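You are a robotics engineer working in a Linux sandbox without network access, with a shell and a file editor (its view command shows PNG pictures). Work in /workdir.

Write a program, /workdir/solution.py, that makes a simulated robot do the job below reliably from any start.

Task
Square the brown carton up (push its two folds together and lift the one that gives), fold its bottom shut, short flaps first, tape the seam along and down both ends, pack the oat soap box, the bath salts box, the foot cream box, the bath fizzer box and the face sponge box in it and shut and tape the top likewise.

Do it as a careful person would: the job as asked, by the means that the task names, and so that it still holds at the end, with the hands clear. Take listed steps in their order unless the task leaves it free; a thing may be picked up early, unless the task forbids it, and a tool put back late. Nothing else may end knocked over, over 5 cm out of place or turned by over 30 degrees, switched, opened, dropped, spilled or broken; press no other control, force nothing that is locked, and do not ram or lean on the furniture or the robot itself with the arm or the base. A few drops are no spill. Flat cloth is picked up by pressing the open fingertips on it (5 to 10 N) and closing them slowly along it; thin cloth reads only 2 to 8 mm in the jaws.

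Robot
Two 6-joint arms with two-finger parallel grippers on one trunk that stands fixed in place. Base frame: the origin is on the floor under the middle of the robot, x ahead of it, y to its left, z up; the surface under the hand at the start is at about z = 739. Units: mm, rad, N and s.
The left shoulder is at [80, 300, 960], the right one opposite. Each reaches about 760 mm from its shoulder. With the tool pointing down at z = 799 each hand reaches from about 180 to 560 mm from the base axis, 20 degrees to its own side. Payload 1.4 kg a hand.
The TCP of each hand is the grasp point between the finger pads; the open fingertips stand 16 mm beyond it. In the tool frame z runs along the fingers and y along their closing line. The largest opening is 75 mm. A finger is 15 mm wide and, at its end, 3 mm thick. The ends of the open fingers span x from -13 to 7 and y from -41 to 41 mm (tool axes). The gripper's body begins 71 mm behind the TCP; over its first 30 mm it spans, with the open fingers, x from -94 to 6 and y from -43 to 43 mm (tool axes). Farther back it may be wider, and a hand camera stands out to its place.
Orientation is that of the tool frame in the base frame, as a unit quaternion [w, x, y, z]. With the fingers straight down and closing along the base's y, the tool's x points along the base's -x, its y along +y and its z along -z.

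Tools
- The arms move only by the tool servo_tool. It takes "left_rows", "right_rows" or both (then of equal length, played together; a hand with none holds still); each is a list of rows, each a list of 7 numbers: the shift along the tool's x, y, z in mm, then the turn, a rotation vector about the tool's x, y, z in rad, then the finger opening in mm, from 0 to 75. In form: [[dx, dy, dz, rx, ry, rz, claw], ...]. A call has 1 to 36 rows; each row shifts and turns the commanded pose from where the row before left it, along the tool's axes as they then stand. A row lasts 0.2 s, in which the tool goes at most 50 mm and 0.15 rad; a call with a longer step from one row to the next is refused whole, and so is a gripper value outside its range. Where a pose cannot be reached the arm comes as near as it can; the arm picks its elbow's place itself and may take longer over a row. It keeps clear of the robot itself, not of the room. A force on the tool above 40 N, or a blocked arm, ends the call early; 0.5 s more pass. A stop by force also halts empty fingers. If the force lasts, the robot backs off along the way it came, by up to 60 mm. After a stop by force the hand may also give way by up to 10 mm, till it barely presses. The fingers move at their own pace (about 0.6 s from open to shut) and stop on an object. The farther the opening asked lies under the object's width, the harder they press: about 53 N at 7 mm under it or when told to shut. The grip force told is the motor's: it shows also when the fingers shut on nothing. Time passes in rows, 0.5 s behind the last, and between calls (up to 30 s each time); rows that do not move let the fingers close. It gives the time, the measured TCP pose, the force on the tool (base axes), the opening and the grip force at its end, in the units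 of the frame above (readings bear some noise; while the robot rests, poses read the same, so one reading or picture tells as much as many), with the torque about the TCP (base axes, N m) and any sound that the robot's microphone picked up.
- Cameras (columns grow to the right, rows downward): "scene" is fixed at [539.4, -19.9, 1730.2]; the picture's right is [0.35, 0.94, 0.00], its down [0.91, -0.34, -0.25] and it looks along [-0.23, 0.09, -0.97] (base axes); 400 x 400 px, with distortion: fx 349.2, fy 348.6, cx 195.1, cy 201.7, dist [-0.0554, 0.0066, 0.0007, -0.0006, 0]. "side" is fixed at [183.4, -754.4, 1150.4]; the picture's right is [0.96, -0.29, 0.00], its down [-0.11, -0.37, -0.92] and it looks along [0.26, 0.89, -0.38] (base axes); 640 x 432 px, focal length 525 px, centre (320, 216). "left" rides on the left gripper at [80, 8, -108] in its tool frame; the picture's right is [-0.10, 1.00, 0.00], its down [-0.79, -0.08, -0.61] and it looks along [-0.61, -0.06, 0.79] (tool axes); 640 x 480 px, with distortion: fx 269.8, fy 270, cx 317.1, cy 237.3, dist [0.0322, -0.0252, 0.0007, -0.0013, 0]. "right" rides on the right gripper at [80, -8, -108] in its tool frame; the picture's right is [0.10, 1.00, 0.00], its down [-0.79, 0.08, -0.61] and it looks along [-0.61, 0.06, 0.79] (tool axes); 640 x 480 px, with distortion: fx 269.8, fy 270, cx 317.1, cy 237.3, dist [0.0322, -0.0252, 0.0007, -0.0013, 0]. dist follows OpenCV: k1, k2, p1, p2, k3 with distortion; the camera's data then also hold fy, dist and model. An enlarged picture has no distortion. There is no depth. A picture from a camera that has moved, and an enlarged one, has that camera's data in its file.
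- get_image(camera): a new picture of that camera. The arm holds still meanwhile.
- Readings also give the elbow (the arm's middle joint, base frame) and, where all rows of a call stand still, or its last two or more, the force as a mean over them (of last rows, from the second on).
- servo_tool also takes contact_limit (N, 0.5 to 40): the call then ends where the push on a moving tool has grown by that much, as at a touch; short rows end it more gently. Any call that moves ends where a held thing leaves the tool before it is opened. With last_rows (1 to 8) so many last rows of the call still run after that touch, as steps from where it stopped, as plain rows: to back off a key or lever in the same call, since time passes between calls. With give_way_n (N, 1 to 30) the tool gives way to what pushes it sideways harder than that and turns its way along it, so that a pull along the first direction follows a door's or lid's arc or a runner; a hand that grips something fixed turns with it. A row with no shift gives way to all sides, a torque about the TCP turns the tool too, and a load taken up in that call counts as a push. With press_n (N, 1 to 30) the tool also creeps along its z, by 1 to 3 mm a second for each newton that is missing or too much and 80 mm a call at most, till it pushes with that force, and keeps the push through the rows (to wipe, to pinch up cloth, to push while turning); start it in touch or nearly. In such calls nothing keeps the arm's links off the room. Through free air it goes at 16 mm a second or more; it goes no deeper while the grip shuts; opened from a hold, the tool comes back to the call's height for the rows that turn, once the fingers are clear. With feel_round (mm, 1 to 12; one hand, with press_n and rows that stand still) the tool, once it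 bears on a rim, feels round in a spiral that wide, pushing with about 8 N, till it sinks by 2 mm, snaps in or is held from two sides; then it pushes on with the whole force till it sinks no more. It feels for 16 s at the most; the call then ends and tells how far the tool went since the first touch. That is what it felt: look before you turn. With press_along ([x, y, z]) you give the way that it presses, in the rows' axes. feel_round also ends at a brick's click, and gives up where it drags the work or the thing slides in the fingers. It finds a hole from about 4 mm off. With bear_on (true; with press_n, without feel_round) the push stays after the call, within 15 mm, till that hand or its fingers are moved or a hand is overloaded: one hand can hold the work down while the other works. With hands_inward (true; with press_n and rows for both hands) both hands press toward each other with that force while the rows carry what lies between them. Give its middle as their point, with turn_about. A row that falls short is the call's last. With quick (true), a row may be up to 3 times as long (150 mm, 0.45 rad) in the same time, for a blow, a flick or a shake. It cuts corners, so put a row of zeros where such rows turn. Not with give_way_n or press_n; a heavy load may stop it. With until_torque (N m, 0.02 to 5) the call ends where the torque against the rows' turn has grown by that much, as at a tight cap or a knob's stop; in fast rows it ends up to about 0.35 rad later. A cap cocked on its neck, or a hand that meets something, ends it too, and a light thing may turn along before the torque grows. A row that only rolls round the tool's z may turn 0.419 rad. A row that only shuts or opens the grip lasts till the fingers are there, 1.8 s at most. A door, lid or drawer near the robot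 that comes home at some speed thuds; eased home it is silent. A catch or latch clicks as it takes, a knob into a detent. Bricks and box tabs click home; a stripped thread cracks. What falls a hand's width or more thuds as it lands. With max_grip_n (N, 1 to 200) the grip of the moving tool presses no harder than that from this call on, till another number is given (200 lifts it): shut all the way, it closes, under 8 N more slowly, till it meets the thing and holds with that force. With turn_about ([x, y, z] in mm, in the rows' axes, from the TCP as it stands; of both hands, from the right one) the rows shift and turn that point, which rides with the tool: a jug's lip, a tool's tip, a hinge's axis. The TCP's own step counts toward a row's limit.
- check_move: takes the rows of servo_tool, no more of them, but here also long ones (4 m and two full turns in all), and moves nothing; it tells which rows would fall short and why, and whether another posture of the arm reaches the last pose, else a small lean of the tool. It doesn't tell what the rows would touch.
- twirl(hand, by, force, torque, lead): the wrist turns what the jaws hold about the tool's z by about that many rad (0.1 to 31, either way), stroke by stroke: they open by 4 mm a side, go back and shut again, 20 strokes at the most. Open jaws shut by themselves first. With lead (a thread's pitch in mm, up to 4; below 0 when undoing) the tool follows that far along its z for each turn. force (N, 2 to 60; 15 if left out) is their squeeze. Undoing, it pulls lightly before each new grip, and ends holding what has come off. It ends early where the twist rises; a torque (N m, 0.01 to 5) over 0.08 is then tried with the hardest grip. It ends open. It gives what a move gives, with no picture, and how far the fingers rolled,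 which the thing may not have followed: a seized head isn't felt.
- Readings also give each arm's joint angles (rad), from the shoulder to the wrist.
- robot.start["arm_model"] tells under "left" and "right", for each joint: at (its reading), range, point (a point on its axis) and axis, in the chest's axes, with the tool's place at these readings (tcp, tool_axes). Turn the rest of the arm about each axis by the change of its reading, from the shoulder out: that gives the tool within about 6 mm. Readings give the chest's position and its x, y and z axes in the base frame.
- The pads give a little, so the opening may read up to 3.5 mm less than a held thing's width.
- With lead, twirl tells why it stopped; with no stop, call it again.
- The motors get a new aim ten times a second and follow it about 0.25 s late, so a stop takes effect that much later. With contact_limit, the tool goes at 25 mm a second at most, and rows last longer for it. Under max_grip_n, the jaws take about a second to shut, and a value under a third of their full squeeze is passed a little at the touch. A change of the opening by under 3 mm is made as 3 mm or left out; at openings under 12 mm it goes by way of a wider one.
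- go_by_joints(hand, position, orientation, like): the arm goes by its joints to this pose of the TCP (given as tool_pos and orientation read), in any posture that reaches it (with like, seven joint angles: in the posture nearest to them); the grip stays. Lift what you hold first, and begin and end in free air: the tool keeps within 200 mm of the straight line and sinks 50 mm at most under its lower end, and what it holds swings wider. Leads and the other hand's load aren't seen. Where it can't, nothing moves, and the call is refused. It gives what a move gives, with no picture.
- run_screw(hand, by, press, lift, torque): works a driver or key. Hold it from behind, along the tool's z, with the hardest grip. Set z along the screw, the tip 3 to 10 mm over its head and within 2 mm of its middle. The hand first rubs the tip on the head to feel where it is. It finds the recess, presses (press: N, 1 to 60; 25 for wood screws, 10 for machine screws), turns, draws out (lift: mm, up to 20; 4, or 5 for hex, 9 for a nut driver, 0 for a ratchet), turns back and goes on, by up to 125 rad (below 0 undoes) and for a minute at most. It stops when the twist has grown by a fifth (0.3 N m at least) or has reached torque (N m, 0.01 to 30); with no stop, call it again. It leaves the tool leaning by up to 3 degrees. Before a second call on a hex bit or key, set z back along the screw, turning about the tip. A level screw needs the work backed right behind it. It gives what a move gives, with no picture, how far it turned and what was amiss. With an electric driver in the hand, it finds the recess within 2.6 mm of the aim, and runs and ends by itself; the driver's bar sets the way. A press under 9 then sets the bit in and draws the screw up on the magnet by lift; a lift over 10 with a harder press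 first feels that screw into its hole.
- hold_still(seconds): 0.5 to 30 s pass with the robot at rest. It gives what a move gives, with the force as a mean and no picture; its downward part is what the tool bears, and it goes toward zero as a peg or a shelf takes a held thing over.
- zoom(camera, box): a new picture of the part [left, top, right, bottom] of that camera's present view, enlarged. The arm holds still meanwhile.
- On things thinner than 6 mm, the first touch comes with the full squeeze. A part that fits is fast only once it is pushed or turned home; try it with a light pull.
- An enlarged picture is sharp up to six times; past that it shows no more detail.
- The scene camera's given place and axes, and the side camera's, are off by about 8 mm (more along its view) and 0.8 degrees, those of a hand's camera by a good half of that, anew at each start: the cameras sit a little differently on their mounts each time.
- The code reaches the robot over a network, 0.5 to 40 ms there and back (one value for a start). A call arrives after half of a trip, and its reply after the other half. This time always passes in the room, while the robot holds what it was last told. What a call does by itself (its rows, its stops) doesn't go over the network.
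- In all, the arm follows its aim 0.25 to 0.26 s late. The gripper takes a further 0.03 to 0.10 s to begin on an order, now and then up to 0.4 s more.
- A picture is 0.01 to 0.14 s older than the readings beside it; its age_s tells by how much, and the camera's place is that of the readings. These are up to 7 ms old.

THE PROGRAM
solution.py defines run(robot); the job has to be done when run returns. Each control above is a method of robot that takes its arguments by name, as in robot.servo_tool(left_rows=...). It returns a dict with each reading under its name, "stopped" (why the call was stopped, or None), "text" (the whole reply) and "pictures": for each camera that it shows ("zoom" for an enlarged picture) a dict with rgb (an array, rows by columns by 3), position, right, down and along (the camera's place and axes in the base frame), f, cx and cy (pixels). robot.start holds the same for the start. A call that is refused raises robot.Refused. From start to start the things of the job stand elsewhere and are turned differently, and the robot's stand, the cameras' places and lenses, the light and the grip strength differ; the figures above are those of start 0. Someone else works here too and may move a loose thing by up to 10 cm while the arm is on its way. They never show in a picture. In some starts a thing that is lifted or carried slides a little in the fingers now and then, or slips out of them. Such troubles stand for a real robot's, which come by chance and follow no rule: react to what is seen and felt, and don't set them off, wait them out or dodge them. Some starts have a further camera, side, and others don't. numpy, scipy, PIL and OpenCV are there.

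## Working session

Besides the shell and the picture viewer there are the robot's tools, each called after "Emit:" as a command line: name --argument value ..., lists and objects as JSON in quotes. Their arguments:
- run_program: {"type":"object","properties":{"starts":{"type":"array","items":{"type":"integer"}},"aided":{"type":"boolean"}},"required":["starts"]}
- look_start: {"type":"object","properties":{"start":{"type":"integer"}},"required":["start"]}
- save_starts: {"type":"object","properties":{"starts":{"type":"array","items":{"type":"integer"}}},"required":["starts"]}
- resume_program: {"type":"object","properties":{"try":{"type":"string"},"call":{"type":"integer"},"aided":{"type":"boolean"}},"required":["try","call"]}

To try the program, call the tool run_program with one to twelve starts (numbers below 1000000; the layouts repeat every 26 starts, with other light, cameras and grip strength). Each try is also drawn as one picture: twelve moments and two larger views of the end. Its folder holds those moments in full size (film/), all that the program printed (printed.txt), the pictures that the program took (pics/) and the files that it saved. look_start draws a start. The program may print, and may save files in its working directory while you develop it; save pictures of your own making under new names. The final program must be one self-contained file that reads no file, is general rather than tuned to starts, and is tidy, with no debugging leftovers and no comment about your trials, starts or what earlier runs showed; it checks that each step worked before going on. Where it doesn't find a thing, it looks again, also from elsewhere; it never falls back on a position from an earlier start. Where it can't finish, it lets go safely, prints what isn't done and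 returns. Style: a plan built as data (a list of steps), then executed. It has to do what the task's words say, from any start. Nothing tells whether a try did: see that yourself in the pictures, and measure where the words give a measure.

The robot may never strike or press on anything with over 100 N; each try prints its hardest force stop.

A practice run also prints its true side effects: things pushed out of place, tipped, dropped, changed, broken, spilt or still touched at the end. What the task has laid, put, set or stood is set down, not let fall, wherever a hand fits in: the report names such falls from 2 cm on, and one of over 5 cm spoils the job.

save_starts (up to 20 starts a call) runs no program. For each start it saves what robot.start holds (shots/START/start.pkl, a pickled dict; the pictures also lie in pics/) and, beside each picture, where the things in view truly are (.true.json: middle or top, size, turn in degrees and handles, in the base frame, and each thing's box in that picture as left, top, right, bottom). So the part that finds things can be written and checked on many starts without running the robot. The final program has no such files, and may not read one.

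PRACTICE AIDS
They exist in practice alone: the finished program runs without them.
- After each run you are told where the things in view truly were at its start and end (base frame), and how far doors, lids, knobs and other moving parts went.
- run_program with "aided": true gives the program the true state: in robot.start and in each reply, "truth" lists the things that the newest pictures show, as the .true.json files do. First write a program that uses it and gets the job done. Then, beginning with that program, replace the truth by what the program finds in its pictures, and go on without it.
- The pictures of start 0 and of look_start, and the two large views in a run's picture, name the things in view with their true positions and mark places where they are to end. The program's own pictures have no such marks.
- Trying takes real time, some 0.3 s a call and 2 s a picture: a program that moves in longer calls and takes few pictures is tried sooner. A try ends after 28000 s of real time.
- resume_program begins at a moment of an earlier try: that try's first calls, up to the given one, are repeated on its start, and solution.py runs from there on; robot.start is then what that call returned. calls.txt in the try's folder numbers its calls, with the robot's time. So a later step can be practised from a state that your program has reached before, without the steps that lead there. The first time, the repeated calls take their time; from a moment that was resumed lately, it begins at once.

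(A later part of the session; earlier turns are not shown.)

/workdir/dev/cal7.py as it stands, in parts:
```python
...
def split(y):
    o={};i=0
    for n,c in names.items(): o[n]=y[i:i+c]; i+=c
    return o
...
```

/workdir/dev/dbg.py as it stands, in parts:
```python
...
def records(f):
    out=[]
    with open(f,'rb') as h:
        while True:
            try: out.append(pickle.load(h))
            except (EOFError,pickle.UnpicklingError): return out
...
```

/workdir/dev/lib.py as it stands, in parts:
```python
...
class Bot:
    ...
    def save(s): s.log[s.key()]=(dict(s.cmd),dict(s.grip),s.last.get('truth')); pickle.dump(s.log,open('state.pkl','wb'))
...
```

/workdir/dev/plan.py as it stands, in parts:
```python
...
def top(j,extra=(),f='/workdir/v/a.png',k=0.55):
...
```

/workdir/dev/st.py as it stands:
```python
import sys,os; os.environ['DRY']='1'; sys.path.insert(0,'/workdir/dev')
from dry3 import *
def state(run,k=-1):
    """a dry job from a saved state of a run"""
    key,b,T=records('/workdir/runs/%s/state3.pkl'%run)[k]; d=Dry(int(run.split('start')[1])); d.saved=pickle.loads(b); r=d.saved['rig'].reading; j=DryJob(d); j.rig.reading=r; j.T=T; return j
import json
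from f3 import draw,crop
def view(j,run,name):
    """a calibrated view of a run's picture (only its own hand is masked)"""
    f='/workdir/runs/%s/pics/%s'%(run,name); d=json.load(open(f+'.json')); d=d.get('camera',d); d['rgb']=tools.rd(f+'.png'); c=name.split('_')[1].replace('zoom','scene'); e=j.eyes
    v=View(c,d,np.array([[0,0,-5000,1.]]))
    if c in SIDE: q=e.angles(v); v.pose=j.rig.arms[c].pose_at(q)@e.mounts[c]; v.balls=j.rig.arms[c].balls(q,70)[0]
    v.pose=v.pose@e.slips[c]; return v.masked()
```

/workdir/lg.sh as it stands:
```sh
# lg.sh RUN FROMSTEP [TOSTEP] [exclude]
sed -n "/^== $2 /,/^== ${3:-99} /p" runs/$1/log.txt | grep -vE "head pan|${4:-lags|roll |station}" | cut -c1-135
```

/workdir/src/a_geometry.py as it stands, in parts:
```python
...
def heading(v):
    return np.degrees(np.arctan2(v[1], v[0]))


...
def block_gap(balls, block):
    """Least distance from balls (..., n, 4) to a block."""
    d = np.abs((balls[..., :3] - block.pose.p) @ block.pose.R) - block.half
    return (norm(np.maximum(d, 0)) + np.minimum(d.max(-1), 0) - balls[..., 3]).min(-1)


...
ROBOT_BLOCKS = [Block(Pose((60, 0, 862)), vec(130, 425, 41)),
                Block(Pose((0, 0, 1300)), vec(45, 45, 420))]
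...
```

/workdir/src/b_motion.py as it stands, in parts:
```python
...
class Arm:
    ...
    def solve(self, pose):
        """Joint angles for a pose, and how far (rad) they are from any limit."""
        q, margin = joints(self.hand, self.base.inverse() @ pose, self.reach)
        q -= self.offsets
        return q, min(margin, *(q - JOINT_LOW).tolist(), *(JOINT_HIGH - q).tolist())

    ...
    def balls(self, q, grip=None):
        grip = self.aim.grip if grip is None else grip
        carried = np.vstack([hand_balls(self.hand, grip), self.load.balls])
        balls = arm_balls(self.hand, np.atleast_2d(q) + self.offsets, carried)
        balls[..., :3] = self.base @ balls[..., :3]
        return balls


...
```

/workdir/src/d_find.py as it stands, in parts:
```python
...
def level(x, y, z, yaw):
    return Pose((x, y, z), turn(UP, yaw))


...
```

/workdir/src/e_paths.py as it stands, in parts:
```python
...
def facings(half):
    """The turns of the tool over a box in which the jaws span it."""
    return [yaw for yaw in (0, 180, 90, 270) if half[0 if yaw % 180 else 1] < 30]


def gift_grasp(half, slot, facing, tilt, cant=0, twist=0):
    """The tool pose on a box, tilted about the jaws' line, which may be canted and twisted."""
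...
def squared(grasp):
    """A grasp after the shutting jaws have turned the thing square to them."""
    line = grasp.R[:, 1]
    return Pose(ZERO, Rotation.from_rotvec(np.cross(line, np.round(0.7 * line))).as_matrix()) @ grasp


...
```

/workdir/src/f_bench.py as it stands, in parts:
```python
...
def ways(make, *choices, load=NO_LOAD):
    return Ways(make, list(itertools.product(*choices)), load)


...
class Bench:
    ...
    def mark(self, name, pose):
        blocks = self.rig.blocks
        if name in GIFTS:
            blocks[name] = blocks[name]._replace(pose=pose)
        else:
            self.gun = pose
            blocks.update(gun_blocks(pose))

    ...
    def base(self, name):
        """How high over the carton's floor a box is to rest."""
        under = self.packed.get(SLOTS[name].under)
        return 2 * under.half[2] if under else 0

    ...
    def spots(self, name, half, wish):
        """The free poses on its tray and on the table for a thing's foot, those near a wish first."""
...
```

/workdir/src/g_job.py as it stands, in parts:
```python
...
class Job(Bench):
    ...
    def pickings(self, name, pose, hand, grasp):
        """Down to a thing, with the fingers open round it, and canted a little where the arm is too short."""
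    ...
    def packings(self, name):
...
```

```bash
cd /workdir && grep -n "PACKING_TILTS" src/*.py; sed -n '/^Slot = /,$p' src/e_paths.py; cat dev/plan.py | head -40; grep -n "^GIFTS" -A4 src/*.py; grep -n "^REACH" src/*.py; grep -n "reach" src/c_vision.py src/a_geometry.py
```

```text
src/e_paths.py:214:PACKER, PACKING_TILTS = "left", (0, -8, -12)
src/e_paths.py:226:    if tilt in PACKING_TILTS and not cant:
src/g_job.py:583:        return ways(whole, (12, 5, 0), PACKING_TILTS, facings(box.half), (0, 180), (20, 0))
Slot = namedtuple("Slot", "side under gap depth squeeze")
Slot.__doc__ = """Where a box goes: toward which long wall, and on which other box; how far over that
it is let go, how far down its sides the fingers reach, and the grip (N) that holds it unharmed."""
SLOTS = {"bath salts box": Slot(-1, None, 10, 26, 28), "oat soap box": Slot(1, None, 12, 21, 24),
         "foot cream box": Slot(0, None, 14, 16, 17), "face sponge box": Slot(-1, "bath salts box", 7, 19, 16),
         "bath fizzer box": Slot(1, "oat soap box", 7, 24, 22)}
FLOOR, BRIM = -45, 126
PACKER, PACKING_TILTS = "left", (0, -8, -12)


def facings(half):
    """The turns of the tool over a box in which the jaws span it."""
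    return [yaw for yaw in (0, 180, 90, 270) if half[0 if yaw % 180 else 1] < 30]


def gift_grasp(half, slot, facing, tilt, cant=0, twist=0):
    """The tool pose on a box, tilted about the jaws' line, which may be canted and twisted."""
    R = turn(UP, twist) @ turn(EX, cant) @ turn(EY, tilt) @ axes(-UP, EX)
    along, depth = (8 + abs(twist) / 3) * sin(tilt), half[2] + 1
    if tilt in PACKING_TILTS and not cant:
        along, depth = min(11.2, -1.4 * tilt), slot.depth
    return level(0, 0, 0, facing) @ tip_at(vec(along, 0, half[2] - depth), R)


def squared(grasp):
    """A grasp after the shutting jaws have turned the thing square to them."""
    line = grasp.R[:, 1]
    return Pose(ZERO, Rotation.from_rotvec(np.cross(line, np.round(0.7 * line))).as_matrix()) @ grasp


def load(name, half, grasp):
    """The load that the tape gun is, or a box of this half size."""
    thing = grasp.inverse()
    if name in GIFTS:
        corners = thing @ np.array(list(itertools.product(*zip(8 - half, half - 8))))
        return Load((name,), grasp, np.column_stack([corners, np.full(8, 10)]), 1, thing.p, TIP)
    balls = np.column_stack([thing @ GUN_BALLS[:, :3], GUN_BALLS[:, 3]])
    return Load((name, "handle"), grasp, balls, 4.6, thing @ (-125, 45, -3), thing.p)


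def entering(carton, pose, hang, entry):
    """Down to a tool pose in the carton, with the fingers' thick roots midway between the flaps' edges.

    Over the flaps the tool leans outward by entry.
    """
    near = [Block(at, half + (2, 3, 0)) for at, half in carton.panels()[:8]]

    def aim(z, inward, lean):
        at = carton.pose @ (pose + (z - pose.p[2]) * UP)
        at = Pose(at.p, leaning(PACKER, at.p, lean) @ leaning(PACKER, at.p, 0).T @ at.R)
        aside = (1 - inward) * pose.back(62).p[1] - (carton.pose.inverse() @ at).back(62).p[1]
        return Aim(at + aside * carton.pose.R[:, 1], 0, ZERO, near)

    return {PACKER: [aim(BRIM + hang + 22, 0.8, entry), aim(BRIM - 15, 0.8, 0.5 * entry),
                     aim(BRIM - 64, 0.8, 0.1 * entry), aim(pose.p[2] + 28, 0, 0), aim(pose.p[2], 0, 0)]}


def placing(carton, half, slot, base, lean, tilt, yaw, entry):
    box = Pose((0, slot.side * (24 + 1.15 * lean), FLOOR + base + slot.gap + half[2]),
               turn(EX, slot.side * lean) @ turn(UP, yaw))
    return entering(carton, box @ gift_grasp(half, slot, 0, tilt), 2 * half[2] + half[0] * sin(entry), entry)


def spreading(carton, across, tilt, yaw, entry):
    """The shut fingers go down between the outer boxes."""
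    low = level(0, across, FLOOR + 23, yaw) @ tip_at(-tilt * EX, turn(EY, tilt) @ axes(-UP, EX))
    return entering(carton, low, 20, entry)
from st import *
def top(j,extra=(),f='/workdir/v/a.png',k=0.55):
    im=np.full((int(1150*k),int(1700*k),3),255,np.uint8); P=lambda p:(int((850-p[1])*k),int((1100-p[0])*k))
    for x in range(0,1100,100): cv2.line(im,P((x,850)),P((x,-850)),(230,230,230)); cv2.putText(im,str(x),P((x,850)),0,.35,(0,0,0))
    for y in range(-800,801,100): cv2.line(im,P((1100,y)),P((-50,y)),(230,230,230)); cv2.putText(im,str(y),P((1075,y)),0,.35,(0,0,0))
    def box(b,c):
        C=b.pose@(np.array(list(itertools.product((-1,1),repeat=3)))*b.half); H=cv2.convexHull(np.array([P(p) for p in C])); cv2.polylines(im,[H],True,c,1)
    for b in [*j.rig.blocks.values(),*ROBOT_BLOCKS]: box(b,(0,0,0))
    for e,c in extra:
        if isinstance(e,Block): box(e,c)
        else: cv2.line(im,P(e[0]),P(e[1]),c); cv2.circle(im,P(e[0]),2,c)
    cv2.imwrite(f,im[:,:,::-1])
src/d_find.py:5:GIFTS = {"oat soap box": vec(82, 52, 32), "bath salts box": vec(90, 50, 38), "foot cream box": vec(115, 36, 32),
src/d_find.py-6-         "bath fizzer box": vec(50, 50, 40), "face sponge box": vec(55, 45, 30)}
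src/d_find.py-7-NEAR, FAR = 48, 160
src/d_find.py-8-FLUTE = 7.63
src/d_find.py-9-HUB, HEEL, HANDLE = vec(-105, 60, 26), vec(-148, 45, 0), vec(-230, 33, 0)
src/a_geometry.py:118:REACH = 512
src/c_vision.py:204:                arm.reach = REACH - 0.8 * max(0, home[0] - bent[0])
src/a_geometry.py:22:    """A step did not reach its goal."""
src/a_geometry.py:160:def joints(hand, pose, reach=REACH):
src/a_geometry.py:176:    return q, min(reach - span, radius - 90) / 150
```

```bash
cd /workdir/dev && cat > t3.py <<'E'
from plan import *
import sys
from PIL import Image
ims=[]
for run in sys.argv[1:]:
    R=records('/workdir/runs/%s/state3.pkl'%run); ks=[i for i,r in enumerate(R)]
    print([r[0] for r in R][-14:])
    j=state(run,-1); top(j); ims.append(Image.open('/workdir/v/a.png').copy()); print({h:a.reach for h,a in j.rig.arms.items()})
W=sum(i.width for i in ims); o=Image.new('RGB',(W,ims[0].height)); x=0
for i in ims: o.paste(i,(x,0)); x+=i.width
o.thumbnail((1800,900)); o.save('/workdir/v/a.png')
E
python3 t3.py 129_start171 129_start159 129_start175
```

```text
[(1.1, 266.2, 57.6, 999.6, 320.4, -229.8, 1017.8), (128.3, 319.1, -4.5, 958.9, 238.8, -282.9, 1039.6), (232.9, 346.1, 17.3, 954.5, 239.3, -283.7, 1039.3), (284.8, 366.4, 57.6, 985.5, 237.4, -282.5, 1038.6), (337.5, 361.6, 77.7, 1031.1, 237.4, -282.5, 1038.6), (437.6, 368.1, 87.6, 1031.5, 237.9, -282.3, 1039.9), (645.6, 218.4, -56.3, 1075.9, 240.8, -281.4, 1039.5), (822.3, 400.4, 92.0, 1035.0, 237.7, -283.6, 1038.7), (1006.7, 271.3, 216.5, 986.7, 272.7, -296.4, 983.7), (1007.8, 271.3, 216.5, 986.7, 272.7, -296.4, 983.7), (1053.9, 391.9, -46.5, 995.4, 236.2, -283.3, 1036.5), (1091.9, 401.0, -51.5, 972.0, 236.2, -283.3, 1036.5)]
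{'left': np.float64(508.07037632137144), 'right': 512.0}
[(1.1, 297.2, 157.5, 1020.8, 318.6, -95.8, 962.0), (122.2, 251.5, 120.7, 980.3, 239.5, -282.0, 1040.1), (267.6, 372.6, 45.5, 1021.4, 258.3, -142.1, 983.3), (323.8, 392.9, 107.9, 1050.2, 273.0, -118.9, 1008.9), (370.0, 304.1, 84.2, 1082.3, 226.2, -160.7, 1069.1), (468.2, 309.7, 81.8, 1084.6, 241.3, -170.5, 1074.7), (695.8, 341.4, 72.2, 1100.9, 254.6, -164.9, 1091.3), (868.4, 339.9, 73.5, 1098.9, 251.4, -166.9, 1090.7), (1038.3, 308.1, 159.8, 1008.2, 273.1, -264.7, 1012.1), (1056.7, 308.1, 159.8, 1008.2, 273.1, -264.7, 1012.1), (1101.1, 449.5, -104.7, 1011.4, 236.6, -282.0, 1036.5), (1116.9, 455.1, -103.6, 985.8, 236.6, -282.0, 1036.5)]
{'left': np.float64(491.58188070391674), 'right': 512.0}
[(1.0, 244.8, 377.7, 1011.3, 271.5, 36.5, 954.6), (117.0, 238.4, 282.0, 1039.7, 238.6, -281.8, 1038.8), (178.4, 197.3, 120.7, 971.8, 360.1, -152.7, 988.1), (231.9, 267.1, 363.8, 1003.1, 299.0, -72.9, 1026.7), (287.5, 238.6, 281.8, 1037.8, 269.8, -54.1, 1077.5), (377.2, 240.0, 281.9, 1039.3, 272.0, -55.8, 1077.2), (590.9, 346.9, 214.9, 1061.8, 291.9, -219.3, 1086.5), (768.5, 344.4, 213.9, 1061.1, 290.9, -220.5, 1086.5), (918.6, 283.8, 337.3, 982.6, 376.7, -131.4, 1001.3), (919.6, 283.8, 337.3, 982.6, 376.7, -131.4, 1001.3), (956.9, 496.1, 141.1, 985.0, 238.2, -281.6, 1041.0), (972.7, 476.2, 138.5, 955.7, 238.2, -281.7, 1041.0)]
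{'left': 512.0, 'right': np.float64(496.2668759154486)}
```

View /workdir/v/a.png

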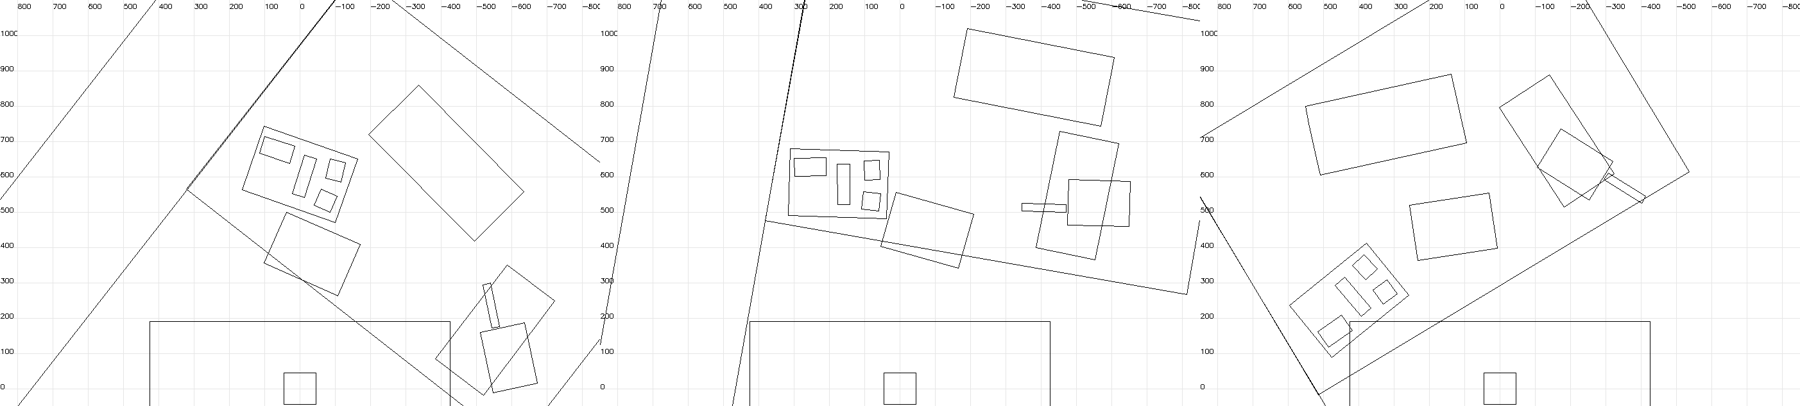

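```bash
cd /workdir && sed -n 190,210p src/c_vision.py; sed -n 112,180p src/a_geometry.py; grep -n "def find_gift" -A42 src/d_find.py
```

```text
    def calibrate(self, views, height):
        """Correct arms, cameras and views so that the views agree; gives the table's height."""
        i, j, rays_i, rays_j = matches(views, height)
        angles = [self.angles(v) if v.camera in SIDE else None for v in views]
        spread = np.concatenate([[12], [4, 4, 8] + [0.008] * 3, [2.5, 2.5, 5, 0.004, 0.004, 0.004] * 2,
                                 [0.008, 0.012, 0.025, 0.06, 0.03, 0.06] * 2, ([3] * 3 + [0.01] * 3) * 2,
                                 [0.002] * 6 * len(views)])

        def unpack(x):
            parts = x[1:].reshape(-1, 6)
            self.slips = dict(zip(("scene", *SIDE), map(nudge, parts[:3])))
            for (h, arm), offsets, base in zip(self.rig.arms.items(), parts[3:5], parts[5:7]):
                home, bent = forward(h, [self.HOME, self.HOME + offsets])[0]
                arm.offsets, arm.base = offsets, Pose(home) @ nudge(base) @ Pose(-bent)
                arm.reach = REACH - 0.8 * max(0, home[0] - bent[0])
            for view, q, play in zip(views, angles, parts[7:]):
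                c = view.camera
                pose = view.given if q is None else self.rig.arms[c].pose_at(q + play) @ self.mounts[c]
                view.pose = pose @ self.slips[c]
            return np.array([v.pose.p for v in views]), np.array([v.pose.R for v in views])



# ---------------------------------------------------------------- arm model

SHOULDER = vec(60, 300, 960)
UPPER_ARM, FOREARM, WRIST_LINK, ELBOW_BEND = 264, 252.2, 74, 0.24
REACH = 512
WRIST_TO_TCP = vec(44, 0, 166.3)
TIP = vec(0, 0, 16)
FINGERTIP_BALLS, LINK_BALLS = 6, 16
JOINT_LOW = vec(-2.58, -1.535, 0.035, -1.535, 0.035, -2.059)
JOINT_HIGH = vec(3.02, 2.059, 3.054, 1.535, 3.106, 2.059)
JOINT_STIFFNESS = vec(80, 80, 80, 10, 10, 10) * 1000
ROBOT_BLOCKS = [Block(Pose((60, 0, 862)), vec(130, 425, 41)),
                Block(Pose((0, 0, 1300)), vec(45, 45, 420))]


def forward(hand, q):
    """Tool places, tool axes and link points for joint angles (..., 6)."""
    q = np.asarray(q, float)[..., None]
    s = -SIDE[hand]
    ahead = np.cos(q[..., 0, :]) * EX + s * np.sin(q[..., 0, :]) * EY
    across = np.cos(q[..., 0, :]) * EY - s * np.sin(q[..., 0, :]) * EX

    def along(angle):
        return ahead * np.cos(angle) + UP * np.sin(angle)

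    a1 = np.pi / 2 - q[..., 1, :]
    a2 = a1 - q[..., 2, :] + ELBOW_BEND
    a3 = a2 - q[..., 3, :] - ELBOW_BEND
    shoulder = SHOULDER * (1, -s, 1) + 20 * ahead
    elbow = shoulder + UPPER_ARM * along(a1)
    pitch = elbow + FOREARM * along(a2)
    link, out = along(a3), along(a3 + np.pi / 2)
    wrist = pitch + WRIST_LINK * link
    yaw, roll = q[..., 4, :] - np.pi / 2, q[..., 5, :]
    z = link * np.cos(yaw) - s * across * np.sin(yaw)
    side = across * np.cos(yaw) + s * link * np.sin(yaw)
    x = -out * np.cos(roll) + s * side * np.sin(roll)
    y = side * np.cos(roll) + s * out * np.sin(roll)
    R = np.stack([x, y, z], -1)
    return wrist + R @ WRIST_TO_TCP, R, (shoulder, elbow, pitch, wrist, along(a2 + np.pi / 2), out)


def tool_pose(hand, q):
    return Pose(*forward(hand, q)[:2])


def joints(hand, pose, reach=REACH):
    """Joint angles for a tool pose, and a margin to the stretched and the folded arm."""
    s = -SIDE[hand]
    vx, vy, vz = (pose.p - pose.R @ WRIST_TO_TCP - SHOULDER * (1, -s, 1)).tolist()
    swing, radius = math.atan2(vy, vx), math.hypot(vx, vy)
    ahead, across, up = (turn(UP, -math.degrees(swing)) @ pose.R).tolist()
    a3 = math.atan2(up[2], ahead[2])
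    a3 -= 2 * math.pi * (a3 > 2)
    out = [u * math.cos(a3) - a * math.sin(a3) for a, u in zip(ahead, up)]
    far, high = radius - 20 - WRIST_LINK * math.cos(a3), vz - WRIST_LINK * math.sin(a3)
    span = math.hypot(far, high)
    bend = math.acos((min(max(span, 20), 514) ** 2 - UPPER_ARM ** 2 - FOREARM ** 2) / (2 * UPPER_ARM * FOREARM))
    a1 = math.atan2(high, far) + math.atan2(FOREARM * math.sin(bend),
                                            UPPER_ARM + FOREARM * math.cos(bend))
    q = vec(s * swing, math.pi / 2 - a1, bend + ELBOW_BEND, a1 - bend - a3 - ELBOW_BEND,
            math.atan2(math.hypot(ahead[2], up[2]), s * across[2]), math.atan2(s * out[1], -out[0]))
    return q, min(reach - span, radius - 90) / 150


def joint_torque(hand, q, point, force):
    """Joint torques (N mm) that put out a force at a point given in the tool frame."""
265:def find_gift(views, area, name, sizes, tray, screens, least=0.38):
266-    """A box that lies on an area, on the tray where there is one; the first of its sizes is the likeliest."""
267-    place, amount = spot(views, name, area, 4 + sizes[0][2] / 2, 30, screens)
268-    tracer, found = Tracer(views, name, screens), None
269-    for size in sizes if amount > 0.8 * least else ():
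270-        for rise in (3, -4):
271-            guess = Pose(place + (rise + (size - sizes[0])[2] / 2) * UP)
272-            pose, support = tracer.locate(solid(size), guess, 60, range(0, 180, 10))
273-            if not tray or (np.abs(tray.pose.inverse() @ pose.p) < tray.half + 8)[:2].all():
274-                break
275-        support *= min(1, 3 * len(tracer.support(solid(size)(pose))) / len(rim(*size / 2)))
276-        find_gift.support = support  # DEV
277-        if support > least:
278-            found, least = Block(pose, size / 2), support + 0.04
279-    return found
280-
281-
282-def find_gun(views, table, guess=None):
283-    """The tape gun, near a guess or anywhere on the table."""
284-    if guess:
285-        rough, reach, yaws, least = guess @ Pose(HUB), 36, range(-15, 16, 3), 0.55
286-    else:
287-        place, amount = spot(views, "tape gun", table, 35 + HUB[2], 55)
288-        rough, reach, yaws, least = Pose(place), 12, range(-180, 180, 3), 0.33 if amount > 0.4 else 1
289-    tracer = Tracer(views, "tape gun")
290-    hub, support = tracer.locate(lambda hub: gun_shape(hub @ Pose(-HUB)), rough, reach, yaws)
291-    gun = hub @ Pose(-HUB)
292-    handle, _ = consensus(views, "tape gun", gun @ (HANDLE + np.outer(range(-50, 51, 10), EX)))
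293-    find_gun.support = support, handle.mean()  # DEV
294-    return gun if support > least and (guess or handle.mean() > 0.3) else None
295-
296-
297-def find_tray(views, size, guess):
298-    pose, _ = Tracer(views, "wood").locate(solid(size), guess, 48, range(0, 180, 4))
299-    return solid(size)(pose)[0]
300-
301-
302-def find_leaflet(views, table):
303-    sheet = solid((298, 420, 0))
304-    guess = table.pose @ Pose(table.half * (-1, 1, 1) + (500, -550, 130), turn(EY, -60))
305-    for reach, swing in ((80, 12), (200, 40)):
306-        pose, support = Tracer(views).locate(sheet, guess, reach, range(-swing, swing + 1, 4), 10)
307-        if support > 0.55:
```

```bash
cd /workdir/dev && cat > t4.py <<'E'
from plan import *
import sys,time
run=sys.argv[1]; name=[n for n in GIFTS if sys.argv[2] in n][0]
j=state(run,-1); rig=j.rig
if len(sys.argv)>3: j.mark(name,level(*map(float,sys.argv[3].split(','))))
pose,half=rig.blocks[name]; print(pose.p,heading(pose.R[:,0]), j.height)
def rate(pose, grasps, least=-1, by='left'):
    takings = ways(functools.partial(j.pickings, name, pose, by), grasps)
    return j.rate(takings, rig.blocks, enough=EASY, least=least)[0]
print('direct',j.rate(j.packings(name),rig.blocks,least=-1)[:2])
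S=[(f,s) for s in SLANTS for f in facings(half)]
grasps = [gift_grasp(half, SLOTS[name], f, *s) for f,s in S]
for hand in SIDE:
    t=time.time()
    e=np.array([rate(pose,[g],by=hand) for g in grasps]); o=np.argsort(-np.minimum(e,.1),kind='stable')
    print(hand,[(S[k],round(e[k],2)) for k in o[:14]],(e>-.1).sum(),time.time()-t)
    if e.max()<-.2: continue
    P=list(j.spots(name,half,vec(410,150+110*SIDE[hand],0))); print(len(P),'spots',time.time()-t)
    th=np.array([rate(p,grasps[:2],-.3) for p in P]); print('then>-.2',(th>-.2).sum(), time.time()-t)
    seen=set()
    for i in np.argsort(-th):
        key=tuple(P[i].p[:2].round())
        if key in seen or th[i]<-.25 or (len(seen)>4 and P[i].p[1]<-50): continue
        seen.add(key); r=[rate(P[i],[squared(grasps[k])],-1,hand) for k in o[:14]]
        print(key,round(heading(P[i].R[:,0])),round(th[i],2),np.round(r,2))
        why(rig,j.pickings(name,P[i],hand,squared(grasps[o[0]])),rig.blocks)
        if len(seen)>9: break
print([n for n in rig.blocks if n not in (name,'handle')])
E
python3 t4.py 129_start171 salts
```

```text
[675.6  64.5 772.5] 72.04201182837774 746.521795188309
direct (np.float64(-0.6164837679090314), (12, -12, 180, 0, 20))
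left [((180, (30, 20, -12)), np.float64(-0.02)), ((180, (15, 20, 0)), np.float64(-0.03)), ((180, (45, 10, -24)), np.float64(-0.03)), ((0, (15, -20, 0)), np.float64(-0.03)), ((0, (30, -20, 12)), np.float64(-0.03)), ((0, (15, -20, -12)), np.float64(-0.04)), ((180, (0, 20, 12)), np.float64(-0.04)), ((0, (0, -20, -12)), np.float64(-0.04)), ((0, (0, -20, -24)), np.float64(-0.04)), ((180, (0, 20, 0)), np.float64(-0.04)), ((180, (15, 20, -12)), np.float64(-0.04)), ((180, (-30, 10, 24)), np.float64(-0.04)), ((180, (30, 20, -24)), np.float64(-0.04)), ((180, (-15, 10, 24)), np.float64(-0.05))] 30 0.5154051780700684
482 spots 1.2965309619903564
then>-.2 6 1.5650804042816162
(np.float64(294.0), np.float64(-219.0)) -8 -0.12 [-1.  -1.  -1.  -0.3 -1.  -0.3 -0.5 -0.1 -0.2 -0.6 -1.  -1.  -1.  -1. ]
    left -0.15:0 -0.78:0 -0.58:0
(np.float64(310.0), np.float64(-199.0)) -8 -0.16 [-1.  -0.8 -1.  -0.8 -1.  -1.  -1.  -0.2 -0.2 -1.  -0.7 -1.  -1.  -1. ]
    left -0.14:0 -0.74:0 -0.60:0
(np.float64(345.0), np.float64(-226.0)) -173 -0.18 [-1.  -0.9 -1.  -0.7 -0.8 -0.6 -0.2 -1.  -1.  -0.2 -0.8 -0.8 -1.  -0.1]
    left -1.98:near9 -1.61:near9 -1.34:near9
(np.float64(329.0), np.float64(-247.0)) 172 -0.23 [-1.  -0.6 -1.  -0.5 -1.  -0.6 -0.3 -0.9 -0.7 -0.3 -0.5 -1.  -1.  -0.1]
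    left -1.65:near9 -1.34:near9 -1.10:near9
right [((180, (45, 20, 24)), np.float64(-0.13)), ((180, (45, 20, 12)), np.float64(-0.13)), ((180, (45, 20, -12)), np.float64(-0.14)), ((180, (45, 20, 0)), np.float64(-0.15)), ((180, (45, 10, 0)), np.float64(-0.19)), ((180, (45, 10, 12)), np.float64(-0.19)), ((180, (45, 20, -24)), np.float64(-0.2)), ((0, (-15, -20, 12)), np.float64(-0.2)), ((180, (30, 20, 24)), np.float64(-0.21)), ((0, (-15, -20, 24)), np.float64(-0.21)), ((180, (30, 20, 12)), np.float64(-0.21)), ((180, (45, 10, -24)), np.float64(-0.22)), ((180, (60, -10, -12)), np.float64(-0.23)), ((180, (45, 0, -12)), np.float64(-0.26))] 0 0.4109816551208496
652 spots 1.1902079582214355
then>-.2 6 1.5644519329071045
(np.float64(294.0), np.float64(-219.0)) -8 -0.12 [-1 -1 -1 -1 -1 -1 -1 -1 -1 -1 -1 -1 -1 -1]
    right -0.86:0 -0.76:0 -0.45:0
(np.float64(310.0), np.float64(-199.0)) -8 -0.16 [-1.  -1.  -1.  -1.  -1.  -1.  -1.  -0.9 -1.  -1.  -1.  -1.  -1.  -1. ]
    right -0.86:0 -0.60:0 -0.27:0
(np.float64(345.0), np.float64(-226.0)) -173 -0.18 [-1.  -1.  -1.  -1.  -1.  -1.  -1.  -0.2 -1.  -0.3 -1.  -1.  -1.  -1. ]
    right -1.14:j5 -1.14:j5 -1.14:j5
(np.float64(329.0), np.float64(-247.0)) 172 -0.23 [-1.  -1.  -1.  -1.  -1.  -1.  -1.   0.3 -1.   0.2 -1.  -1.  -1.  -1. ]
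    right -1.05:j5 -1.05:j5 -1.04:j5
['table', 'leaflet', 'wall', 'tape gun', 'tape tray', 'gift tray', 'foot cream box', 'bath fizzer box', 'face sponge box', 'carton']
```

```bash
cd /workdir/dev && cat > t5.py <<'E'
from plan import *
import sys,time
run=sys.argv[1]; name=[n for n in GIFTS if sys.argv[2] in n][0]
j=state(run,int(sys.argv[4]) if len(sys.argv)>4 else -1); rig=j.rig
if len(sys.argv)>3: j.mark(name,level(*map(float,sys.argv[3].split(','))))
pose,half=rig.blocks[name]; print(pose.p,heading(pose.R[:,0]), j.height)
def rate(pose, grasps, least=-1, by='left'):
    takings = ways(functools.partial(j.pickings, name, pose, by), grasps)
    return j.rate(takings, rig.blocks, enough=EASY, least=least)[0]
S=[(f,s) for s in SLANTS for f in facings(half)]
grasps = [gift_grasp(half, SLOTS[name], f, *s) for f,s in S]
e=np.array([rate(pose,[g]) for g in grasps]); o=np.argsort(-e,kind='stable'); a=rig.arms['left']; print(np.degrees(a.offsets),a.base.p)
for k in o[:12]:
    P=j.pickings(name,pose,'left',grasps[k]); q=a.solve(P['left'][-1].pose)[0]; b=a.balls(q-a.offsets,72)[0]
    g=np.array([block_gap(x[None],ROBOT_BLOCKS[0]) for x in b]); i=np.argsort(g)[:2]
    print(S[k],round(e[k],2),[(int(n),round(g[n]),b[n].round()) for n in i],end=''); why(rig,P,rig.blocks)
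E
python3 t5.py 129_start175 soap 159,466,762,127; sed -n '/^def hand_balls/,/^def block_gap/p' ../src/a_geometry.py; cd ..; sh lg.sh 128_start149 9 13 "low|in:|spread|load|station" | head -30; grep -n "meet the robot" runs/129_start175/calls.txt | cut -c1-400 | head -3
```

```text
[159. 466. 762.] 127.00000000000001 742.9535735386014
[ 0.1  0.3  0.3 -2.7  1.1 -0.2] [ 2.8 -0.7 -0.2]
(180, (0, -20, -24)) -0.06 [(52, 9, array([215., 388., 896.,  16.])), (50, 12, array([209., 429., 894.,   7.]))]    left 0.43:j3 0.31:0 0.15:0
(180, (0, -20, 0)) -0.06 [(11, 15, array([138., 447., 826.,   7.])), (17, 16, array([140., 450., 841.,   9.]))]    left 0.37:j3 0.35:0 0.33:0
(180, (0, -20, -12)) -0.06 [(11, 19, array([135., 451., 825.,   7.])), (17, 20, array([138., 454., 841.,   9.]))]    left 0.39:j3 0.43:0 0.38:0
(180, (0, -20, 12)) -0.06 [(11, 11, array([141., 443., 826.,   7.])), (7, 13, array([139., 440., 811.,   5.]))]    left 0.08:near2 0.15:near2 0.20:near2
(180, (0, -10, 0)) -0.09 [(17, 8, array([130., 442., 835.,   9.])), (11, 8, array([130., 440., 819.,   7.]))]    left 0.28:0 0.25:0 0.20:0
(180, (0, -10, 12)) -0.28 [(17, 3, array([135., 437., 836.,   9.])), (11, 3, array([135., 435., 820.,   7.]))]    left 0.20:0 0.16:0 0.12:0
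(180, (-15, -20, -24)) -0.29 [(52, 8, array([211., 430., 913.,  16.])), (51, 25, array([204., 454., 904.,   7.]))]    left -0.29:near2 -0.20:near2 -0.12:near2
(180, (0, -10, -12)) -0.35 [(50, 0, array([194., 430., 898.,   7.])), (51, 2, array([199., 416., 897.,   7.]))]    left 0.37:0 0.24:0 0.04:0
(180, (15, -20, 0)) -0.36 [(23, 0, array([154., 436., 855.,  11.])), (17, 1, array([149., 435., 839.,   9.]))]    left 0.10:0 0.07:0 0.07:0
(180, (15, -20, -12)) -0.37 [(23, 1, array([149., 437., 854.,  11.])), (17, 3, array([145., 437., 839.,   9.]))]    left 0.08:0 0.06:0 0.09:0
(180, (15, -20, -24)) -0.39 [(46, 1, array([169., 440., 868.,  14.])), (23, 3, array([145., 439., 854.,  11.]))]    left 0.08:0 0.04:0 0.09:0
(180, (15, -20, 12)) -0.4 [(23, -1, array([160., 435., 855.,  11.])), (17, -1, array([155., 433., 840.,   9.]))]    left 0.11:0 0.07:0 0.05:0
def hand_balls(hand, grip):
    """Balls (x, y, z, radius) that fill the gripper, from its tips on, and its camera."""
    finger = [(0, 14, 2), (0, 6, 3), (-3, -4, 4), (-2, -15, 5), (-14, -15, 5), (-2, -30, 7),
              (-18, -30, 7), (-30, -32, 6), (-3, -46, 9), (-25, -46, 9), (-48, -48, 8),
              (-5, -62, 11), (-30, -62, 11), (-55, -62, 10), (-80, -63, 9)]
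    balls = [(x, s * (grip / 2 + r), z, r) for x, z, r in finger for s in (-1, 1)]
    balls += [(-44, 0, z, 31) for z in (-100, -125, -150, -175)] + [(-85, 0, -105, 14)]
    balls += [(x, y, -84, 14) for x in (-82, -57, -32, -6) for y in (-30, 0, 30)]
    balls += [(x, SIDE[hand] * x / 10, 0.12 * x - 122, 7) for x in (0, 15, 30, 45, 60)]
    return np.array(balls + [(86, 8 * SIDE[hand], -116, 16)], float)


def arm_balls(hand, q, carried):
    """Balls of the whole arm at joint angles (n, 6), with those that the tool carries."""
    p, R, (shoulder, elbow, pitch, wrist, over, out) = forward(hand, q)
    links = [(shoulder + (elbow - shoulder) * t, 40) for t in np.linspace(0.3, 1, 5)]
    links += [(elbow + (pitch - elbow) * t + 55 * (1 - t) * over, 36) for t in np.linspace(0, 1, 8)]
    links += [(wrist + 45 * out, 30), (wrist + 68 * out, 31),
              (pitch + (wrist - pitch) / 3 + 25 * out, 28)]
    centres = np.concatenate([p[:, None] + carried[:, :3] @ np.swapaxes(R, 1, 2),
                              np.stack([c for c, _ in links], 1)], 1)
    radii = np.concatenate([carried[:, 3], [r for _, r in links]])
    return np.dstack([centres, np.broadcast_to(radii, centres.shape[:2])])
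== 9 pack the bath salts (935 s, #484)
  packing the bath salts box 0.31 (12 0 0 0 20) 
   saw bath salts box 236,521 az131 | err 1,0,1 a-0.4
   saw bath salts box 237,521 az131 | err 2,0,1 a-0.8
  grip  ([-1. -0. -1.] 48.9 26.2) 
  bath salts box  0.723 
   saw bath salts box 494,135 az98 | err 1,-2,2 a-0.2
== 10 slide it to the (971 s, #511)
  the gap in the carton 0.30 (0 0 20) 
  bath salts box  0.727 
   saw bath salts box 491,134 az98 | err -2,-3,2 a-0.0
  bath salts box  0.757 
   saw bath salts box 502,138 az98 | err 0,-2,2 a0.1
== 11 pack the other of (987 s, #524)
  relay 0.25 (0.1 449,322/29 [-0.   0.2 -1. ]) 
  >> the left forearm leant on something, up to 7 N
   saw oat soap box 162,466 az127 | err -1,-1,1 a0.3
pack the other of those two: the oat soap box has been moved out of the hand's reach
  tips [396.3 231.6 -11.6] [-375.6  267.6  163.1] [686, 619, 591, 298, 232]
#528 L e[ 5 -1  0] F[2 0 0] w75 R e[ 2 -1  1] F[0 0 0] w75 c[461 131 796] az100 w89 th89.9 lb90
  >> the left forearm leant on something, up to 21 N
  >> the left forearm leant on something, up to 7 N
   saw carton 458,128 az98 sk-1.1 f1,1,0,-1 q55 | err -2,-3,1 a-1.0 sk-0.1 f0,0,0,-99
   saw oat soap box NOTHING 
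   saw oat soap box NOTHING 
   saw oat soap box 159,469 az126 | err -4,2,1 a-0.9
  the gap in the carton 0.28 (0 0 20) 
  bath salts box  0.73 
   saw bath salts box 502,136 az98 | err 0,-4,2 a0.0
  bath salts box  0.747 
```

```bash
cd /workdir; grep -c "meet the robot's body" runs/1[012]*/log.txt | grep -v ":0" ; for r in runs/*_start*; do n=${r##*start}; if [ $((n%26)) = 19 ] && [ -f $r/log.txt ]; then echo $r $(grep -c "^== " $r/log.txt) $(grep -m1 "saw oat soap" $r/log.txt | cut -c1-70) $(grep -E "relay" $r/log.txt | cut -c1-60 | tr '\n' ' ' | cut -c1-250); fi; done 2>/dev/null | tail -8
```

```text
runs/108_start92/log.txt:1
runs/119_start125/log.txt:1
runs/122_start149/log.txt:1
runs/128_start149/log.txt:1
runs/129_start175/log.txt:2
runs/101_start45 3 saw oat soap box 160,466 az126 | err -3,-1,1 a-0.4
runs/103_start45 1
runs/104_start71 19 saw oat soap box 164,466 az126 | err 1,-1,0 a-0.2 relay 0.18 (0.1 690,-125/67 [ 0.5 0. -0.9]) relay 0.25 (0.0948 452,320/31 [ 0. 0.3 -0.9]) relay 0.25 (0.1 237,444/-21 [-0.3 0. -1. ]) relay 0.25 (0.1 843,-118/35 [ 0.7 0. -0.7])
runs/108_start97 13 saw oat soap box 162,470 az121 | err -1,3,1 a-5.2 relay 0.14 (0.1 711,-156/62 [ 0.5 0. -0.9]) relay 0.25 (0.0948 448,322/31 [ 0. 0.3 -0.9]) relay 0.25 (0.1 236,444/-21 [-0.3 0. -1. ]) relay 0.25 (0.1 409,299/75 [-0.2 0.1 -1. ]) relay 0.25 (0.1 409,299/166 [ 0.1 0.2 -1. ]) re
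runs/119_start123 3 saw oat soap box 456,263 az81 | err -1,0,1 a-0.7
runs/122_start149 12 saw oat soap box 163,472 az122 | err 0,5,0 a-4.9 relay 0.19 (0.1 687,-126/67 [ 0.5 0. -0.9]) relay 0.25 (0.0948 448,322/29 [ 0. 0.3 -0.9])
runs/128_start149 20 saw oat soap box 158,482 az120 | err -5,15,1 a-6.1 relay 0.09 (0.1 693,-134/62 [ 0.7 0. -0.7]) relay 0.25 (0.1 449,322/29 [-0. 0.2 -1. ]) relay 0.25 (0.0948 449,322/29 [ 0. 0.3 -0.9]) relay 0.25 (0.00544 449,322/29 [ 0.1 0.3 -0.9]) relay 0.25 (0.1 237,444/-21 [-0.3 0. -1. ])
runs/129_start175 12 saw oat soap box 163,467 az124 | err 0,0,2 a-2.3 relay 0.06 (0.1 715,-163/58 [ 0.7 0. -0.7]) relay 0.25 (0.0948 448,322/31 [ 0. 0.3 -0.9]) relay 0.25 (-0.129 448,322/31 [ 0.1 0.3 -0.9]) relay 0.25 (-0.131 448,322/31 [ 0.1 0.3 -0.9]) relay 0.25 (-0.107 448,322/31 [ 0.1 0.3 -0.9]
```

```bash
cd /workdir; sh lg.sh 129_start1017 9 11 | head -48; echo; sh lg.sh 129_start163 11 13 | head -40; cat dev/ed.py
```

```text
== 9 pack the bath salts (1015 s, #462)
  packing the oat soap box -0.04 (0 -8 0 180 20) 
   saw oat soap box 541,272 az91 | err 10,5,1 a-0.1
   saw oat soap box 541,272 az91 | err 10,5,1 a-0.0
   saw oat soap box 541,272 az91 | err 10,5,1 a-0.1
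  grip  ([-3.  1. -2.] 50.2 21.4) 
  load  (-0.8 -0.1 0.9 -0) 
  load  (0.1 -0.2 0.7 1.1) 
  low  [-1.  2. -6.] 
  oat soap box  0.763 
   saw oat soap box 426,-67 az76 | err 2,-2,2 a-0.9
   in: soap [  0  19 -29] 0
== 10 slide it to the (1077 s, #493)
  the gap in the carton -0.07 (0 180 20) 
  oat soap box  0.777 
   saw oat soap box 428,-66 az76 | err 4,-1,2 a-0.2
  spread  (-24 -5.46) 
   in: soap [  0  19 -29] 0
  low  [ 1.  1. -8.] 
  low  [-0.  2. -8.] 
  low  [-0.  1. -8.] 
  low  [ 1.  2. -8.] 
  low  [ 1.  4. -8.] 
slide it to the wall: something is in the way in the carton
  tips [ -3.3 -23.5  98.9] [-250.2  148.7  174.2] [687, 655, 611]
#513 L e[ 0 -1 -3] F[ 4 -3  1] w0 R e[-3  1  0] F[0 0 0] w75 c[443 -69 802] az77 w89 th89.9 kb90 fb90 rt-1
   saw carton 443,-69 az76 sk-0.5 f2,0,0,-1 q59 | err 0,0,2 a-0.5 sk-0.1 f0,0,-1,0
  the gap in the carton -0.05 (-10 180 20) 
  oat soap box  0.755 
   saw oat soap box 425,-68 az76 | err 1,-3,2 a-0.6
  spread  (-24 -8.27) 
   in: soap [  0  19 -29] 0
  low  [-1.  2. -9.] 
  low  [ -1.   3. -10.] 
  low  [-1.  2. -2.] 
  oat soap box  0.779 
   saw oat soap box 401,-58 az77 | err 3,0,2 a-0.9
  spread  (-24 17.5) 
   in: soap [  1  45 -29] 1
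  low  [-3.  1. -3.] 
  oat soap box  0.608 
   saw oat soap box 395,-58 az74 | err 0,-1,2 a-3.9
  spread  (-24 22.8) 
   in: soap [  1  47 -29] 1
== 11 pack the other of (1172 s, #555)

== 11 pack the other of (1037 s, #510)
  packing the oat soap box 0.20 (5 0 0 0 20) 
   saw oat soap box 434,368 az113 | err -2,2,1 a-0.2
   saw oat soap box 434,367 az113 | err -2,1,1 a-0.1
  grip  ([-0.  1. -0.] 50.4 19.3) 
  load  (-1.7 -0.6 0 -0.1) 
  load  (0.7 -0.4 1 0.4) 
  low  [-1.  1. -5.] 
  oat soap box  0.56 
   saw oat soap box 370,14 az80 | err 1,2,2 a-0.1
   in: soap [  2  24 -29] 0 salts [ -1 -45 -26] 0
== 12 slide it to the (1072 s, #537)
  the gap in the carton 0.26 (0 0 20) 
  bath salts box  0.642 
   saw bath salts box 434,0 az80 | err -2,1,2 a-0.5
  oat soap box  0.564 
   saw oat soap box 369,13 az80 | err 0,1,2 a-0.2
  spread  (-13.6 2.16) 
   in: soap [  2  24 -29] 0 salts [ -1 -45 -26] 0
  low  [0. 2. 0.] 
  bath salts box  0.635 
   saw bath salts box 446,0 az80 | err -1,2,2 a-0.5
  oat soap box  0.433 
   saw oat soap box 352,17 az79 | err 2,1,2 a-1.1
slide it to the other wall: the oat soap box does not show in the carton
  tips [ -6.8 -21.7  98.9] [-308.6   99.9  173.1] [687, 650]
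#549 L e[-2 -4 -3] F[ 2 -2  1] w0 R e[1 0 0] F[0 0 0] w74 c[398   6 797] az81 w89 th89.4 kb90 fb90
   saw carton 397,7 az81 sk-0.7 f0,-1,1,1 q52 | err -1,1,2 a0.2 sk-0.6 f0,0,0,0
  the gap in the carton 0.06 (0 0 20) 
  bath salts box  0.684 
   saw bath salts box 445,0 az80 | err -2,2,2 a-0.5
  oat soap box  0.445 
   saw oat soap box 352,17 az79 | err 2,1,2 a-1.5
slide it to the other wall: the oat soap box does not show in the carton
  tips [ -4.3 -19.8  99.2] [-307.1  102.7  172.6] [687, 650]
#566 L e[-3 -1 -3] F[ 2 -2  0] w0 R e[2 0 0] F[-1 -1  0] w74 c[398   6 797] az81 w89 th89.4 kb90 fb90
   saw carton 397,7 az81 sk-0.9 f0,-1,2,2 q52 | err 0,1,2 a0.3 sk-0.6 f0,0,0,0
  the gap in the carton 0.02 (0 0 20) 
  bath salts box  0.635 
   saw bath salts box 445,-1 az80 | err -2,1,2 a-0.4
def sub(f,*pairs):
    f='/workdir/'+(f if '/' in f else __import__('glob').glob('src/'+f+'_*.py',root_dir='/workdir')[0]); s=open(f).read()
    for a,b in zip(pairs[::2],pairs[1::2]):
        if isinstance(a,tuple): i=s.index(a[0]); a=s[i:s.index(a[1],i)]
        assert a in s,a
        s=s.replace(a,b)
    open(f,'w').write(s)
```

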